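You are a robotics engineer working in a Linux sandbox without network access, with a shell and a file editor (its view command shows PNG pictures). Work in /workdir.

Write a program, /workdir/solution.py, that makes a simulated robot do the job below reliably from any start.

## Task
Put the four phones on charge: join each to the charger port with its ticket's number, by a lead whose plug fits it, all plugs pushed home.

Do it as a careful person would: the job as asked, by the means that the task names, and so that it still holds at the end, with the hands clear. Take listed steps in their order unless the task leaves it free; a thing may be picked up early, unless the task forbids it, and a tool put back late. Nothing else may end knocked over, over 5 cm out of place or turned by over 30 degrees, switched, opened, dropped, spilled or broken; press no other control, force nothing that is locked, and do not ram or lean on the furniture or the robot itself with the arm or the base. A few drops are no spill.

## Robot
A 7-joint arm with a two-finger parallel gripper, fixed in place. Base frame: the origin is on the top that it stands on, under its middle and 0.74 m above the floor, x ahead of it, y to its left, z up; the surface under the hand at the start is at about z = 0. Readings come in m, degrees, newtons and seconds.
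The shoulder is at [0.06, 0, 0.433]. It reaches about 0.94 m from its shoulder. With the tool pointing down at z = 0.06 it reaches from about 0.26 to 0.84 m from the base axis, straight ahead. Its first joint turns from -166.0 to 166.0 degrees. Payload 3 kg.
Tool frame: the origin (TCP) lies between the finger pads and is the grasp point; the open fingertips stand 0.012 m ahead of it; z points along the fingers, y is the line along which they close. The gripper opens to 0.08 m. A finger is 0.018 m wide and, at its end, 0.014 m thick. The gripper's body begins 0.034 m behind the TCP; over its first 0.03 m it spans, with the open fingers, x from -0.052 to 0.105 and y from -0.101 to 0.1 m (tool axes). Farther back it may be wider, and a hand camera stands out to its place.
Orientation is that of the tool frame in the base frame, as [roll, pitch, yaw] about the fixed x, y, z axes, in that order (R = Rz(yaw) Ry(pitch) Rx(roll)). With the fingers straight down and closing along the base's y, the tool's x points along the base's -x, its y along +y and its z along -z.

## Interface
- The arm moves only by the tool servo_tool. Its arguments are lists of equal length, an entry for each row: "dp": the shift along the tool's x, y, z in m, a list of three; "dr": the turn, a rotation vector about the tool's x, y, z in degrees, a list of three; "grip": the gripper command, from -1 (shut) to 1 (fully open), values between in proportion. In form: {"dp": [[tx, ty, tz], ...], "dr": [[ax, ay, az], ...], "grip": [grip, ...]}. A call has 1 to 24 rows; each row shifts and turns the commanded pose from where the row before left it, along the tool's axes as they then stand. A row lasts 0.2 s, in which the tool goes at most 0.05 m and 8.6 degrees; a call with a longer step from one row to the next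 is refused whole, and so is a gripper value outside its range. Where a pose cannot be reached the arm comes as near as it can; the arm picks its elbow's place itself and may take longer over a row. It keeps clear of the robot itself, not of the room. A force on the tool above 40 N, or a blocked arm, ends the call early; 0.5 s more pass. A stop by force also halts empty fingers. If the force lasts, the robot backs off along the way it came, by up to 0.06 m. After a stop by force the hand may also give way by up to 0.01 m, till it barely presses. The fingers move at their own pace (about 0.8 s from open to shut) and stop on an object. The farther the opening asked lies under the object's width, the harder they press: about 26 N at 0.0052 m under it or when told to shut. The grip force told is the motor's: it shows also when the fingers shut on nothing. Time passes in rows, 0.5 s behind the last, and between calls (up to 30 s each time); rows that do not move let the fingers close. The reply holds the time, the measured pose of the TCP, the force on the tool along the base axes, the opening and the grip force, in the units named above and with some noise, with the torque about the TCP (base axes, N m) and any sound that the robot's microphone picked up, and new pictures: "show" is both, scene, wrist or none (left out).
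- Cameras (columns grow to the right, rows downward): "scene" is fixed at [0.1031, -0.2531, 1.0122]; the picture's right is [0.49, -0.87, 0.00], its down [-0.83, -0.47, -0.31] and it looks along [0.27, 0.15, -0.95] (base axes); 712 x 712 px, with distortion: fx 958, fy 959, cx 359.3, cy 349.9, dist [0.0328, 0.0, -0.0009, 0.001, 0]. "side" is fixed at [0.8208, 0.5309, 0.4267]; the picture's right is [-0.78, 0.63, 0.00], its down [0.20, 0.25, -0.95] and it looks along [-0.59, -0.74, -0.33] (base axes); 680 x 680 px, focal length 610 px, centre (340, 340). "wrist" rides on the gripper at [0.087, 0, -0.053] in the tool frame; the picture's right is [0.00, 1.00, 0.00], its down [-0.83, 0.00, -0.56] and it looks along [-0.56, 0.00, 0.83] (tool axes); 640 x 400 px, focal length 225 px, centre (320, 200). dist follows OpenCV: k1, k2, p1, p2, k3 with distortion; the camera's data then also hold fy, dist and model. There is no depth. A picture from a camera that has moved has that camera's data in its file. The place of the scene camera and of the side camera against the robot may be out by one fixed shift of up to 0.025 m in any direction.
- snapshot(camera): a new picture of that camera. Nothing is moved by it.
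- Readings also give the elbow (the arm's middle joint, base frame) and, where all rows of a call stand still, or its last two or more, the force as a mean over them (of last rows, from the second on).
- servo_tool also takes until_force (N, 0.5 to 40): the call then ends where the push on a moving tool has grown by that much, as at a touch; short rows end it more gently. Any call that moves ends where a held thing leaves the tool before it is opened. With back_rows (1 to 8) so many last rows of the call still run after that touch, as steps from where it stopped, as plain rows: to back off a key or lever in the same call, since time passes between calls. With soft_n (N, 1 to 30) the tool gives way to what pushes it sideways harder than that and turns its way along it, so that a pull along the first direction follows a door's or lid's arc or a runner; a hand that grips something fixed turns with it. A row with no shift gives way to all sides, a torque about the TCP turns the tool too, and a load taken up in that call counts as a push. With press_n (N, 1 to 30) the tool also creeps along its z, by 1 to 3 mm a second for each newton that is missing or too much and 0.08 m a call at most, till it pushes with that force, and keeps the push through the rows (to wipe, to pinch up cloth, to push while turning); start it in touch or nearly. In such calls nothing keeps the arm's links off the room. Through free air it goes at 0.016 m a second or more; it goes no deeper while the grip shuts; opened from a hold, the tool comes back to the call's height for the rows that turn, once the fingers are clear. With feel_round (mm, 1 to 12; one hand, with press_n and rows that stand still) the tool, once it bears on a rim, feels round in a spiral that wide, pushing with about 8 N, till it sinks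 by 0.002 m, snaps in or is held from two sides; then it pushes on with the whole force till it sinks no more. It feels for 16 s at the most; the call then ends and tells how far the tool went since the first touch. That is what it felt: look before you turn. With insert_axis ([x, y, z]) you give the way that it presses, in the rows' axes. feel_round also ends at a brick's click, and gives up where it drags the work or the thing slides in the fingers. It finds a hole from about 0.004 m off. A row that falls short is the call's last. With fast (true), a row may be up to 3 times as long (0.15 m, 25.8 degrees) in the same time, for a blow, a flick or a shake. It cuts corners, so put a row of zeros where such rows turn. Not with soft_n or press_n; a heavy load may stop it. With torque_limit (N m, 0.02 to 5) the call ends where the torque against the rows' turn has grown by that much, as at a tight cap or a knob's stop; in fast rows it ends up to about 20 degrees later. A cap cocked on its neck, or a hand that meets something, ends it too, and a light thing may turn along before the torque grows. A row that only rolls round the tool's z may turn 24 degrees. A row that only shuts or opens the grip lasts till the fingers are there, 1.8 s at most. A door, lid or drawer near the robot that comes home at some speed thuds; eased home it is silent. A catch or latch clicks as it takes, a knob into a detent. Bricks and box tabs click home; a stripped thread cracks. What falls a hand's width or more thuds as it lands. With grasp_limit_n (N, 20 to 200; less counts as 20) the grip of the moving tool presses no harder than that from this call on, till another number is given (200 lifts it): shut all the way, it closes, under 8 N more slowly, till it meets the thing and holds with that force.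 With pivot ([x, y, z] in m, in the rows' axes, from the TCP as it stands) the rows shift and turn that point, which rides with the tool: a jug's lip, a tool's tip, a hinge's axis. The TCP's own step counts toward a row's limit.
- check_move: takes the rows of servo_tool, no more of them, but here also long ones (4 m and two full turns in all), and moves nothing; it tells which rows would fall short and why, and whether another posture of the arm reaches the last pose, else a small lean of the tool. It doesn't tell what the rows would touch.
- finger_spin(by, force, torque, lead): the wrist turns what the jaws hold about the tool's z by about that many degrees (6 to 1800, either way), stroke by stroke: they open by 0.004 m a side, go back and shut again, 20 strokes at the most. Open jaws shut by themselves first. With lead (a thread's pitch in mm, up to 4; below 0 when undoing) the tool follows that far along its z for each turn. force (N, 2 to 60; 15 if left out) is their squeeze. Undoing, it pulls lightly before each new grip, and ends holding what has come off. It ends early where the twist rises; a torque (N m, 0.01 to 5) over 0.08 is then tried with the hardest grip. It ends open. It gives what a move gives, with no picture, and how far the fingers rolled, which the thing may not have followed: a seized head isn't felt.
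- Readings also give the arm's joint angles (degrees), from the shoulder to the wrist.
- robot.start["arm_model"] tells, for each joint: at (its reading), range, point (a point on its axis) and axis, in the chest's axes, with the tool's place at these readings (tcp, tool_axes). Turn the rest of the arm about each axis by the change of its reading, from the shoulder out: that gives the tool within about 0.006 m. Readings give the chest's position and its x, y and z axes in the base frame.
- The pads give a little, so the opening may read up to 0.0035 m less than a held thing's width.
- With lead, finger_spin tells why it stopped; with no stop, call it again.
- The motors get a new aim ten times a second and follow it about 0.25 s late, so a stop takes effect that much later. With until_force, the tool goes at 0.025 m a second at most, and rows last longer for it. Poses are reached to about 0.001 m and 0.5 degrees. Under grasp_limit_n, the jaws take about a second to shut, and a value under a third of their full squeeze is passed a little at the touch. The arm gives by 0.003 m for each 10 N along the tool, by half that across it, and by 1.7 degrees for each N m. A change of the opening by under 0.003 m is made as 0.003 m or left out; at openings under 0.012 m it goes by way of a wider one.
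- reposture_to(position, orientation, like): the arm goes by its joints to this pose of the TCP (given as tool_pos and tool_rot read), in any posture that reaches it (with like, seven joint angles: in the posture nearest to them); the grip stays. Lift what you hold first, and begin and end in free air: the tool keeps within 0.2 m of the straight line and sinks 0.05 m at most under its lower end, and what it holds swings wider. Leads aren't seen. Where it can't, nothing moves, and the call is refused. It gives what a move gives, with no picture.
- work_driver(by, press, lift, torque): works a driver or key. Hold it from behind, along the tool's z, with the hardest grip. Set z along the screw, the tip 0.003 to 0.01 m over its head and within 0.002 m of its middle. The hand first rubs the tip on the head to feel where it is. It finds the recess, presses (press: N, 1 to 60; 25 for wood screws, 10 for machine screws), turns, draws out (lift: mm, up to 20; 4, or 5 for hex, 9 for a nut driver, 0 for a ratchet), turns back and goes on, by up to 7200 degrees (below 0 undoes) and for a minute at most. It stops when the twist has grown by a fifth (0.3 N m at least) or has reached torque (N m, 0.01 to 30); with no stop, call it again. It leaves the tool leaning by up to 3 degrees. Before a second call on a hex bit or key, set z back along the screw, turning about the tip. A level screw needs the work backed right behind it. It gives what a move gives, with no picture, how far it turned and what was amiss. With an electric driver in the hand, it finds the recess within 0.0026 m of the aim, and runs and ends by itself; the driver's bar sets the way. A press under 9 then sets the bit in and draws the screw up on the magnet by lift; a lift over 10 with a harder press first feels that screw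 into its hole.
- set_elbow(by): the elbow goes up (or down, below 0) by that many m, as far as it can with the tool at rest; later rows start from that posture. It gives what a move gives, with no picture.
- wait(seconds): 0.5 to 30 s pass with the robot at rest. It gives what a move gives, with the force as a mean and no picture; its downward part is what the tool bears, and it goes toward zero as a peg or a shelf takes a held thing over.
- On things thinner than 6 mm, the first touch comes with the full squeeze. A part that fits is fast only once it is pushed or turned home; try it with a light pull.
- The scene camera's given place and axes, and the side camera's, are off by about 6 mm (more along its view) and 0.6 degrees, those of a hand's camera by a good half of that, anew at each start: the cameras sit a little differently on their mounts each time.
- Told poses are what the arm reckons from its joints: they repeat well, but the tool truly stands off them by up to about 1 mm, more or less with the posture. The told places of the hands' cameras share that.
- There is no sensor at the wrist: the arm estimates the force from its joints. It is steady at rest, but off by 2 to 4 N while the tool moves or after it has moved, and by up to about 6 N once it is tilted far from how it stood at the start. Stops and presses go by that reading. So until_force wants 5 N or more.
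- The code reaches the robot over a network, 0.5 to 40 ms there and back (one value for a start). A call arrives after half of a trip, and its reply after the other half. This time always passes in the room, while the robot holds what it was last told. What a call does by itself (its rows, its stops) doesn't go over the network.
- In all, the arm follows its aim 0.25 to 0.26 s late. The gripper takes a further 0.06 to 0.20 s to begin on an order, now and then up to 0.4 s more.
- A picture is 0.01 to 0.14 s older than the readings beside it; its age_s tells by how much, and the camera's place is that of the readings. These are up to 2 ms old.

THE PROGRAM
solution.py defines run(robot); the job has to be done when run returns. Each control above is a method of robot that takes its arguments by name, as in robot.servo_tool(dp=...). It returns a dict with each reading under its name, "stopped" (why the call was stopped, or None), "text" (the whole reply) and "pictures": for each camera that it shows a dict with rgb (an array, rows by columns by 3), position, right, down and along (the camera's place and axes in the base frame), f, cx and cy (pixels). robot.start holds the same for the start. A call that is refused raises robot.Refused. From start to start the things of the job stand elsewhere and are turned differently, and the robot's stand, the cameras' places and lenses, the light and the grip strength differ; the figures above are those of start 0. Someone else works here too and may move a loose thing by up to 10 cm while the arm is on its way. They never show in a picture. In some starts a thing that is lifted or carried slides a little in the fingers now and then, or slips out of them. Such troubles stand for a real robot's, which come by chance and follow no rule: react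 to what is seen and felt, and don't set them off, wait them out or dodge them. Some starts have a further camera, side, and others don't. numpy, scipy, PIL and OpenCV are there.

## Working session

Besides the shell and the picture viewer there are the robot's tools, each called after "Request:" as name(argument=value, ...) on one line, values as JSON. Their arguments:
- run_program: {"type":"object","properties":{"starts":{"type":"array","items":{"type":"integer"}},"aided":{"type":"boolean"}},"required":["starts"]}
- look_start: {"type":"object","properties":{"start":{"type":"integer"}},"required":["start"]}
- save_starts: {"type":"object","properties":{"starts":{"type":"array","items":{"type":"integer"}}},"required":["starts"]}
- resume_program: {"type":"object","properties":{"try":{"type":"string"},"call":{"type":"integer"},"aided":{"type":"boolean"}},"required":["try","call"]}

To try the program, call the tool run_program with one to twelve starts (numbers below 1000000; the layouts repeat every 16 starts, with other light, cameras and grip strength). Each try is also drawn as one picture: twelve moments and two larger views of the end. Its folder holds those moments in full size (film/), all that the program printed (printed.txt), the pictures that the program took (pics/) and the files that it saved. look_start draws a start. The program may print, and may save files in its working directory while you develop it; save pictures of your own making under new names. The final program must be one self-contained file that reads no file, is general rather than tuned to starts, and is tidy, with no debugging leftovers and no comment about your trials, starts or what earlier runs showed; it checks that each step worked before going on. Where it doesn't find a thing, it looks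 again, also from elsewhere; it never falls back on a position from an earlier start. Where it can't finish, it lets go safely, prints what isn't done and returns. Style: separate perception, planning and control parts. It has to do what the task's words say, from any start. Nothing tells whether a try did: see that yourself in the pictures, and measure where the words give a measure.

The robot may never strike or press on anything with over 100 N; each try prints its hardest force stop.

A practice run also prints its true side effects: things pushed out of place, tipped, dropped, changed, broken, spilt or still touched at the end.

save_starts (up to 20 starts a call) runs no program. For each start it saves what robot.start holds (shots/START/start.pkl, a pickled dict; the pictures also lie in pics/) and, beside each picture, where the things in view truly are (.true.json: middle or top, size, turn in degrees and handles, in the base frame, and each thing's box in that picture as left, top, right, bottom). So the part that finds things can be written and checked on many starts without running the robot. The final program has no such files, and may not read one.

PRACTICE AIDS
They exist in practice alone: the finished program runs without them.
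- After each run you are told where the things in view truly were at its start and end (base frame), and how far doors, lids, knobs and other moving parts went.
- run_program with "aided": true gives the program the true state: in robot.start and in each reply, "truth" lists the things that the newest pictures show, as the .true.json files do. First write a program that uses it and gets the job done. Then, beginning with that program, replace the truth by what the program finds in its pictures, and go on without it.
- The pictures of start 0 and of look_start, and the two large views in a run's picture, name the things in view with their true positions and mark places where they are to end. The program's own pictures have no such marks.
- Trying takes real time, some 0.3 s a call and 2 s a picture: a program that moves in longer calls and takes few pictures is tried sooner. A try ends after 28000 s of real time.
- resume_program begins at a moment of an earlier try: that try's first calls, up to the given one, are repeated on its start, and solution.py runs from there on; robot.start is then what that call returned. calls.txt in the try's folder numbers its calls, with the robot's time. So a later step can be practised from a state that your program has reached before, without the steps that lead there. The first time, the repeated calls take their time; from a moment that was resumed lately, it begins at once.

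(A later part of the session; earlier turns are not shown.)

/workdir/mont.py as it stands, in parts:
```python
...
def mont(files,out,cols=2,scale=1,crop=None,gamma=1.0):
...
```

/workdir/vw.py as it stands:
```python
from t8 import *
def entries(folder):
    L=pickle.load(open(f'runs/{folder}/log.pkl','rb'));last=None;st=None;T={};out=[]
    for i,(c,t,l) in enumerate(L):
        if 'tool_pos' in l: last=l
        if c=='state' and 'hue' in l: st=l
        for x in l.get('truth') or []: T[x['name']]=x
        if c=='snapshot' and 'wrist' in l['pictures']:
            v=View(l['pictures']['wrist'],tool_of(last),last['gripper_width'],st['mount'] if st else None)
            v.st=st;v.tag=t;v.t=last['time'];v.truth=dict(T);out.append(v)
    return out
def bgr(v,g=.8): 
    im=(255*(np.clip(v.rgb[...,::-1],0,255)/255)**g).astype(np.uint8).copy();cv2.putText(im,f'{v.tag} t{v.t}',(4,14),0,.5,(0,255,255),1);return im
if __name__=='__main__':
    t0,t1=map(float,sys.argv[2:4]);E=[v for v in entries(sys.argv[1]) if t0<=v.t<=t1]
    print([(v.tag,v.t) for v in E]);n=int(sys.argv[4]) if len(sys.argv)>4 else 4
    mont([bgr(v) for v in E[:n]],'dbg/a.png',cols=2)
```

Request:
run_program(starts=[89,90,84,86], aided=true)

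```text
start 89: the program ran to its end; ended at 670 s after 543 calls; force stops 2, the hardest at 40 N; side effects: none; picture: runs/023_start89/film.png
truly, at the start (base frame, m): black charging lead middle [0.668, 0.078, 0.002]; black wide plug middle [0.704, -0.04, 0.004], turned -150.0 degrees; black round plug middle [0.753, -0.014, 0.004], turned -150.0 degrees; white charging lead middle [0.471, 0.14, 0.002]; white wide plug middle [0.461, 0.018, 0.004], turned -173.0 degrees; white flat plug middle [0.516, 0.027, 0.004], turned -171.0 degrees; grey charging lead middle [0.446, 0.144, 0.002]; grey wide plug middle [0.416, 0.025, 0.004], turned 154.0 degrees; grey round plug middle [0.365, 0.048, 0.004], turned 153.0 degrees; orange charging lead middle [0.204, 0.097, 0.002]; orange wide plug middle [0.231, -0.023, 0.004], turned 179.0 degrees; orange flat plug middle [0.175, -0.021, 0.004], turned 179.0 degrees
truly, at the end (base frame, m): black charging lead middle [0.513, 0.063, 0.018]; black wide plug middle [0.491, -0.054, 0.039], turned -180.0 degrees; black round plug middle [0.558, -0.056, 0.035], turned -180.0 degrees; white charging lead middle [0.529, 0.054, 0.017]; white wide plug middle [0.423, -0.053, 0.039], turned 180.0 degrees; white flat plug middle [0.637, -0.053, 0.035], turned -180.0 degrees; grey charging lead middle [0.358, 0.063, 0.016]; grey wide plug middle [0.389, -0.053, 0.039], turned 180.0 degrees; grey round plug middle [0.322, -0.056, 0.035], turned 180.0 degrees; orange charging lead middle [0.35, 0.055, 0.019]; orange wide plug middle [0.457, -0.053, 0.039], turned -180.0 degrees; orange flat plug middle [0.243, -0.053, 0.035], turned -180.0 degrees; black customer phone middle [0.637, -0.134, 0.035],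 turned -180.0 degrees; blue customer phone middle [0.558, -0.121, 0.035], turned -180.0 degrees; red customer phone middle [0.322, -0.121, 0.035], turned -180.0 degrees
All four phones are joined to their ports.

start 90: the program ran to its end; ended at 874 s after 682 calls; force stops 0; side effects: none; picture: runs/023_start90/film.png
truly, at the start (base frame, m): black charging lead middle [0.578, -0.153, 0.002]; black wide plug middle [0.529, -0.265, 0.005], turned 170.0 degrees; black round plug middle [0.583, -0.278, 0.004], turned 170.0 degrees; white charging lead middle [0.531, -0.183, 0.003]; white wide plug middle [0.432, -0.242, 0.004], turned 144.0 degrees; white flat plug middle [0.464, -0.293, 0.004], turned 135.0 degrees; grey charging lead middle [0.363, -0.079, 0.003]; grey wide plug middle [0.256, -0.137, 0.004], turned 105.0 degrees; grey round plug middle [0.239, -0.084, 0.004], turned 105.0 degrees; orange charging lead middle [0.451, 0.051, -0.002]; orange wide plug middle [0.375, -0.045, 0.004], turned 128.0 degrees; orange flat plug middle [0.341, -0.001, 0.004], turned 128.0 degrees
truly, at the end (base frame, m): black charging lead middle [0.439, -0.211, 0.023]; black wide plug middle [0.345, -0.279, 0.039], turned 135.0 degrees; black round plug middle [0.39, -0.327, 0.035], turned 136.0 degrees; white charging lead middle [0.445, -0.227, 0.017]; white wide plug middle [0.297, -0.231, 0.039], turned 135.0 degrees; white flat plug middle [0.449, -0.382, 0.035], turned 135.0 degrees; grey charging lead middle [0.341, -0.114, 0.018]; grey wide plug middle [0.273, -0.207, 0.039], turned 135.0 degrees; grey round plug middle [0.223, -0.161, 0.035], turned 135.0 degrees; orange charging lead middle [0.317, -0.099, 0.018]; orange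 wide plug middle [0.321, -0.255, 0.039], turned 136.0 degrees; orange flat plug middle [0.17, -0.103, 0.035], turned 135.0 degrees; black customer phone middle [0.391, -0.439, 0.035], turned 135.0 degrees; blue customer phone middle [0.344, -0.374, 0.035], turned 136.0 degrees; red customer phone middle [0.177, -0.207, 0.035], turned 135.0 degrees
All four phones are joined to their ports.

start 84: the program ran to its end; ended at 477 s after 381 calls; force stops 0; side effects: none; picture: runs/023_start84/film.png
truly, at the start (base frame, m): black charging lead middle [0.697, 0.353, 0.002]; black wide plug middle [0.662, 0.235, 0.004], turned 176.0 degrees; black round plug middle [0.717, 0.229, 0.004], turned 176.0 degrees; white charging lead middle [0.508, 0.368, 0.002]; white wide plug middle [0.481, 0.248, 0.004], turned -179.0 degrees; white flat plug middle [0.537, 0.25, 0.004], turned -179.0 degrees; grey charging lead middle [0.324, 0.321, 0.002]; grey wide plug middle [0.371, 0.207, 0.004], turned -171.0 degrees; grey round plug middle [0.316, 0.196, 0.004], turned -171.0 degrees; orange charging lead middle [0.194, 0.396, 0.002]; orange wide plug middle [0.256, 0.29, 0.004], turned -163.0 degrees; orange flat plug middle [0.202, 0.274, 0.004], turned -163.0 degrees; blue customer phone middle [0.558, 0.079, 0.035], turned 180.0 degrees; red customer phone middle [0.322, 0.079, 0.035], turned 180.0 degrees; black customer phone middle [0.637, 0.066, 0.035], turned 180.0 degrees; white customer phone middle [0.243, 0.066, 0.035], turned 180.0 degrees
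truly, at the end (base frame, m): black charging lead middle [0.513, 0.263, 0.018]; black wide plug middle [0.491, 0.147, 0.039], turned -180.0 degrees; black round plug middle [0.559, 0.144, 0.035], turned -180.0 degrees; white charging lead middle [0.528, 0.254, 0.018]; white wide plug middle [0.423, 0.147, 0.039], turned 180.0 degrees; white flat plug middle [0.637, 0.147, 0.035], turned -180.0 degrees; grey charging lead middle [0.366, 0.263, 0.018]; grey wide plug middle [0.388, 0.147, 0.04], turned -177.0 degrees; grey round plug middle [0.323, 0.144, 0.035], turned 180.0 degrees; orange charging lead middle [0.346, 0.255, 0.02]; orange wide plug middle [0.457, 0.147, 0.039], turned -180.0 degrees; orange flat plug middle [0.242, 0.147, 0.035], turned -180.0 degrees; black customer phone middle [0.637, 0.066, 0.035], turned -180.0 degrees; blue customer phone middle [0.559, 0.079, 0.035], turned 180.0 degrees; red customer phone middle [0.322, 0.079, 0.035], turned 180.0 degrees
All four phones are joined to their ports.

start 86: the program ran to its end; ended at 729 s after 572 calls; force stops 0; side effects: none; picture: runs/023_start86/film.png
truly, at the start (base frame, m): black charging lead middle [0.52, 0.319, 0.004]; black wide plug middle [0.545, 0.19, 0.005], turned -153.0 degrees; black round plug middle [0.597, 0.229, 0.004], turned -161.0 degrees; white charging lead middle [0.495, 0.286, 0.003]; white wide plug middle [0.402, 0.205, 0.004], turned 146.0 degrees; white flat plug middle [0.448, 0.174, 0.004], turned 145.0 degrees; grey charging lead middle [0.318, 0.304, 0.002]; grey wide plug middle [0.344, 0.184, 0.004], turned 179.0 degrees; grey round plug middle [0.288, 0.183, 0.004], turned 179.0 degrees; orange charging lead middle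 [0.153, 0.356, 0.002]; orange wide plug middle [0.213, 0.248, 0.004], turned -164.0 degrees; orange flat plug middle [0.159, 0.234, 0.004], turned -164.0 degrees; red customer phone middle [0.272, 0.029, 0.035], turned 180.0 degrees; blue customer phone middle [0.508, 0.029, 0.035], turned 180.0 degrees; white customer phone middle [0.193, 0.016, 0.035], turned 180.0 degrees; black customer phone middle [0.587, 0.016, 0.035], turned 180.0 degrees
truly, at the end (base frame, m): black charging lead middle [0.49, 0.212, 0.018]; black wide plug middle [0.441, 0.096, 0.039], turned 180.0 degrees; black round plug middle [0.508, 0.094, 0.035], turned 180.0 degrees; white charging lead middle [0.496, 0.185, 0.018]; white wide plug middle [0.373, 0.097, 0.039], turned 180.0 degrees; white flat plug middle [0.587, 0.097, 0.035], turned 0.0 degrees; grey charging lead middle [0.324, 0.212, 0.016]; grey wide plug middle [0.339, 0.097, 0.038], turned 179.0 degrees; grey round plug middle [0.272, 0.094, 0.035], turned -180.0 degrees; orange charging lead middle [0.291, 0.203, 0.018]; orange wide plug middle [0.407, 0.097, 0.039], turned -180.0 degrees; orange flat plug middle [0.192, 0.097, 0.035], turned -180.0 degrees; black customer phone middle [0.586, 0.016, 0.035], turned 180.0 degrees; blue customer phone middle [0.508, 0.029, 0.035], turned -180.0 degrees; red customer phone middle [0.272, 0.029, 0.035], turned 180.0 degrees
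All four phones are joined to their ports.
```

```bash
cd /workdir; python3 sm.py 023_start89 023_start90 023_start84 023_start86 | cut -c1-300 | grep -vE '^[0-9]+ t[0-9]+ [a-z]+\[[^]]*\]:( untwist)? \([^)]*\) take\[[^]]*\]=[0-9.-]+ in=True( untwist)?$'
```

```text
== 023_start89
 roll_for [phone 2] = -22.0000
29 t19 wide[11, -4]: (0.416, 0.0267 -117,q0.97) !!FORCE(37 touch_mat) take[20,h-117,at -17]=0.0011 DROP_FRONT in=False
54 t54 wide[11, -4]: untwist out=None
142 t166 round[11, -4]: (0.3572, 0.0587 -96,q0.96) take[8,h-96,at -16]=0.0009 DROP_IN in=False
170 t205 round[11, -4]: untwist LAY_DOWN out=None
212 t260 wide[11, -13]: (0.2312, -0.021 -90,q0.98) TOW TOW take[6,h-132,along 4]=0.0006
262 t330 flat[11, -13]: (0.1771, -0.0202 -131,q0.97) TOW take[25,h-136,along 8]=0.0008
284 t358 flat[11, -13]: untwist (0.2795, 0.0011 -125,q0.98) take[8,h-125,at -16]=0.0009 DROP_CARRY
307 t389 flat[11, -13]: (0.6257, -0.0231 -43,q0.98) !!FORCE(317 take) take[20,h-57,at -17]=None
320 t405 flat[11, -13]: (0.6276, -0.0244 -49,q0.98) TOW take[6,h-48,along 2]=0.0000
374 t473 flat[11, -13]: out in=True untwist
397 t507 flat[14, -6]: (0.5287, 0.0467 -87,q0.96) take[8,h-87,at -16]=0.0009 DROP_FRONT in=False
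422 t535 flat[14, -6]: out=None
429 t542 flat[14, -6]: (0.6372, -0.0404 -57,q0.96) take[8,h-71,at -24M]=0.0001 LAY_DOWN
476 t596 wide[6, -4]: (0.7049, -0.0394 -63,q0.97) take[8,h-63,at -34]=0.0000 roll 3.0 in=True
505 t632 round[6, -4]: (0.7518, -0.0101 -51,q0.98) take[8,h-51,at -16]=0.0010 in=True review=True
== 023_start90
 roll_for [phone 2] = -38.0000
59 t63 wide[7, -5]: (0.5286, -0.2643 -96,q0.97) TOW PARK(flat,[14, -6]) (0.4643, -0.2932 -141,q0.97) take[8,h-141,at -16]=0.0008 LAY_DOWN
82 t97 wide[7, -5]: (0.5656, -0.2768 -69,q0.81) TOW PARK(wide,[11, -4]) (0.2564, -0.137 -165,q0.98) take[8,h-137,at -16]=0.0008 LAY_DOWN
108 t129 wide[7, -5]: (0.5656, -0.2771 -69,q0.82) TOW PARK(wide,[11, -4]) (0.3307, -0.1474 -136,q0.98) take[20,h-136,at -17]=0.0008 LAY_DOWN
131 t157 wide[7, -5]: (0.5658, -0.2769 -69,q0.78) TOW PARK(round,[11, -4]) (0.2426, -0.0828 -164,q0.95) take[8,h-164,at -16]=0.0010 LAY_DOWN
154 t189 wide[7, -5]: untwist (0.5655, -0.2768 -69,q0.82) TOW PARK(round,[11, -4]) (0.2878, 0.0021 -149,q0.96) take[8,h-149,at -16]=0.0011 LAY_DOWN
210 t259 wide[11, -4]: (0.3208, -0.1545 -173,q0.98) take[32,h-173,at -19]=0.0009 DROP_FRONT in=False
235 t293 wide[11, -4]: out=None
242 t300 wide[11, -4]: (0.2772, -0.1901 -141,q0.96) take[20,h-141,at -26M]=0.0010 LAY_DOWN
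289 t355 flat[10, -11]: (0.3307, -0.0092 146,q0.95) take[8,h146,at -34]=0.0002 roll 3.0 in=True
314 t399 flat[10, -11]: out DROP_IN in=False
336 t426 flat[10, -11]: untwist out=None
344 t437 flat[10, -11]: NOTFOUND TOW take[6,h-142,along 2]=0.0010
397 t496 flat[10, -11]: untwist (0.2181, -0.1297 -176,q0.99) take[8,h-134,at -24M]=0.0001 LAY_DOWN
446 t564 wide[7, -5]: (0.5625, -0.2796 -49,q0.96) take[8,h159,at -13M]=0.0000 LAY_DOWN
463 t593 wide[7, -5]: (0.4411, -0.2213 -77,q0.89) take[8,h-77,at -34]=0.0000 roll -8.5 in=False LAY_DOWN
516 t660 wide[7, -5]: (0.401, -0.2282 -111,q0.99) FLATTEN
525 t675 wide[7, -5]: (0.3998, -0.2298 -110,q0.99) take[8,h-110,at -16]=0.0009 DROP_CARRY
598 t768 flat[10, -11]: out in=True
643 t831 flat[14, -6]: untwist (0.5084, -0.3324 -88,q0.98) take[8,h-88,at -16]=0.0012 in=True review=True
== 023_start84
 roll_for [phone 2] = -22.0000
83 t92 wide[14, -6]: (0.4822, 0.2502 -89,q0.96) take[8,h-89,at -16]=0.0010 DROP_IN in=False
111 t131 wide[14, -6]: out=None
172 t208 flat[10, -11]: (0.2075, 0.2708 -145,q0.98) take[20,h-145,at -17]=0.0010 DROP_CARRY
218 t276 flat[10, -11]: out in=True untwist
240 t304 flat[14, -6]: (0.5378, 0.2498 -73,q0.96) take[8,h-73,at -16]=0.0010 DROP_FRONT in=False
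265 t336 flat[14, -6]: out=None
272 t343 flat[14, -6]: (0.6419, 0.1594 -59,q0.95) take[8,h-73,at -24M]=0.0004 LAY_DOWN
343 t438 round[7, -5]: (0.7155, 0.231 -54,q0.98) take[8,h-54,at -16]=0.0011 in=True review=True
== 023_start86
 roll_for [phone 2] = -38.0000
70 t75 wide[14, -6]: (0.4023, 0.2067 -124,q0.98) take[8,h-124,at -16]=0.0011 DROP_FRONT in=False
95 t109 wide[14, -6]: out=None
102 t116 wide[14, -6]: (0.3788, 0.1119 -115,q0.96) take[32,h-115,at -28M]=0.0000 LAY_DOWN
176 t218 flat[10, -11]: (0.1644, 0.2301 -148,q0.98) take[8,h-176,at -34M]=None
186 t244 flat[10, -11]: untwist (0.1636, 0.2313 -154,q0.99) TOW take[6,h-178,along 4]=-0.0001
207 t271 flat[10, -11]: (0.2924, 0.2251 -144,q0.95) take[8,h-144,at -34]=0.0010 roll 4.5 in=False LAY_DOWN
260 t342 flat[10, -11]: (0.3038, 0.208 -109,q0.97) FLATTEN
294 t390 flat[10, -11]: out in=True untwist
316 t417 round[12, -4]: (0.2871, 0.1859 -84,q0.92) take[8,h-84,at -16]=0.0012 DROP_CARRY
367 t482 wide[7, -5]: PARK(flat,[14, -6]) (0.4494, 0.1722 -138,q0.97) take[8,h-138,at -16]=0.0014 LAY_DOWN
384 t510 wide[7, -5]: (0.5823, 0.2334 -59,q0.71) TOW TOW take[6,h-69,along 32]=0.0001
413 t538 flat[14, -6]: (0.482, 0.2551 25,q0.86) TOW take[-12,h-135,along 4]=0.0001
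460 t594 wide[7, -5]: (0.5788, 0.2256 -8,q0.97) take[8,h34,at -24M]=None
470 t615 wide[7, -5]: (0.5788, 0.2261 -8,q0.97) TOW take[8,h-146,at -31M]=None
483 t630 wide[7, -5]: (0.579, 0.2266 -7,q0.97) TOW TOW take[6,h-22,along 22]=0.0009
534 t690 wide[7, -5]: (0.4507, 0.2516 -33,q0.96) take[8,h-33,at -16]=0.0011 in=True review=True
```

```bash
cd /workdir; python3 - <<'E'
from vw import *
ims=[]
for f,ts in(('023_start90',(66,99,566)),('023_start86',(482,485,512,540,596,632))):
    E=entries(f);ims+=[cv2.resize(bgr(min(E,key=lambda v:abs(v.t-t))),None,fx=.8,fy=.8,interpolation=cv2.INTER_AREA) for t in ts]
mont(ims,'dbg/a.png',cols=3)
E
grep 'lay_down t' runs/023_start86/log.txt | tail -3 | cut -c1-110; grep 'lay_down t' runs/023_start90/log.txt | head -2 | cut -c1-110
```

```text
379 lay_down t 503.4 [0.5463, 0.2835, 0.0606] [-179.8, -8.0, -90.3] F [-0.6, -0.3, -2.6] w 0.0107  
382 lay_down t 508.2 [0.5459, 0.269, 0.0165] [-179.8, -8.0, -89.8] F [-0.1, 0.0, 2.2] w 0.0208  
384 lay_down t 510.1 [0.5464, 0.2688, 0.2089] [-179.8, -7.9, -89.8] F [0.4, -0.2, -2.1] w 0.0208  
77 lay_down t 89.9 [0.5288, -0.3118, 0.0604] [-179.9, -8.0, -135.2] F [-4.2, -0.4, 1.7] w 0.011  
80 lay_down t 95.2 [0.5181, -0.3221, 0.0145] [-179.9, -8.0, -135.2] F [-2.0, 0.2, 3.5] w 0.0209  
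```

View /workdir/dbg/a.png

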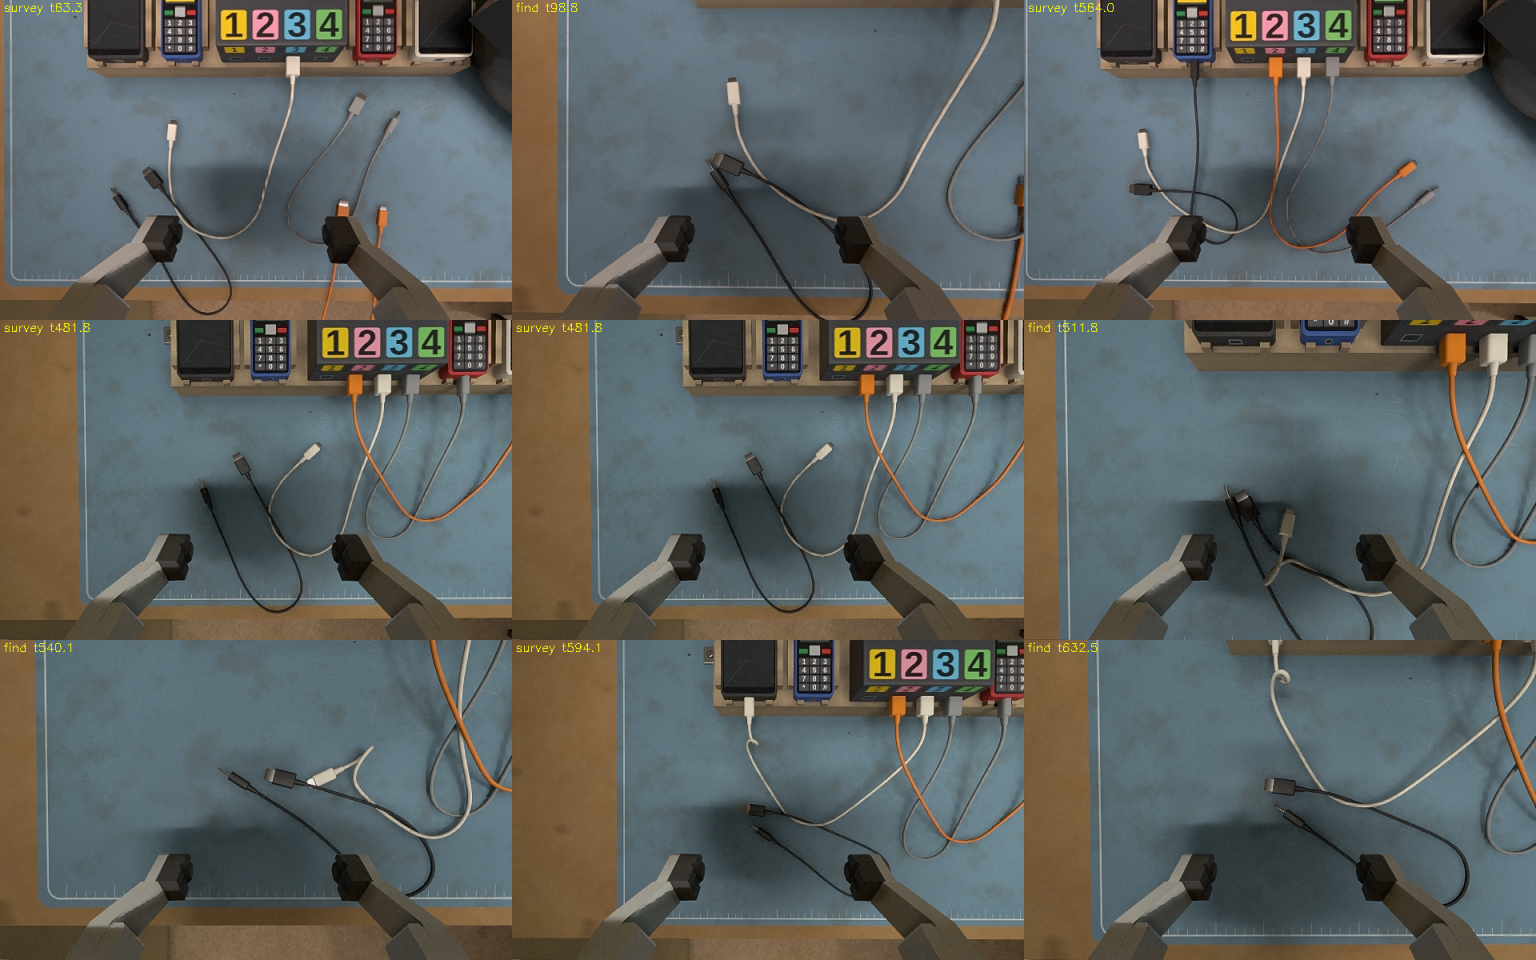

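```bash
cd /workdir && ls && wc -l src/*.py
```

```text
ba1.py
ba2.py
build.py
camlib.py
core.py
cv.py
data.py
dbg
dev.py
devlog.py
ed.py
hp.py
hr.py
ins.py
jam.py
jn.py
m3.py
mont.py
pics
resume_state.py
rs.py
runs
shots
sm.py
solution.py
src
src_v10
src_v13
src_v14
src_v18
start0
t1.py
t10.py
t11.py
t12.py
t13.py
t14.py
t15.py
t16.py
t17.py
t18.py
t19.py
t2.py
t20.py
t21.py
t22.py
t23.py
t24.py
t25.py
t26.py
t27.py
t28.py
t29.py
t3.py
t30.py
t31.py
t32.py
t33.py
t34.py
t35.py
t36.py
t37.py
t4.py
t5.py
t6.py
t7.py
t8.py
t9.py
tp.py
tr.py
truthlib.py
vw.py
vw2.py
x1.py
x10.py
x11.py
x2.py
x3.py
x4.py
x5.py
x6.py
x7.py
x8.py
x9.py
xbase.py
  136 src/a_geometry.py
   73 src/b_camera.py
  192 src/c_rack.py
  222 src/d_plugs.py
  430 src/e_plan.py
  106 src/g_arm.py
  575 src/h_job.py
 1734 total
```

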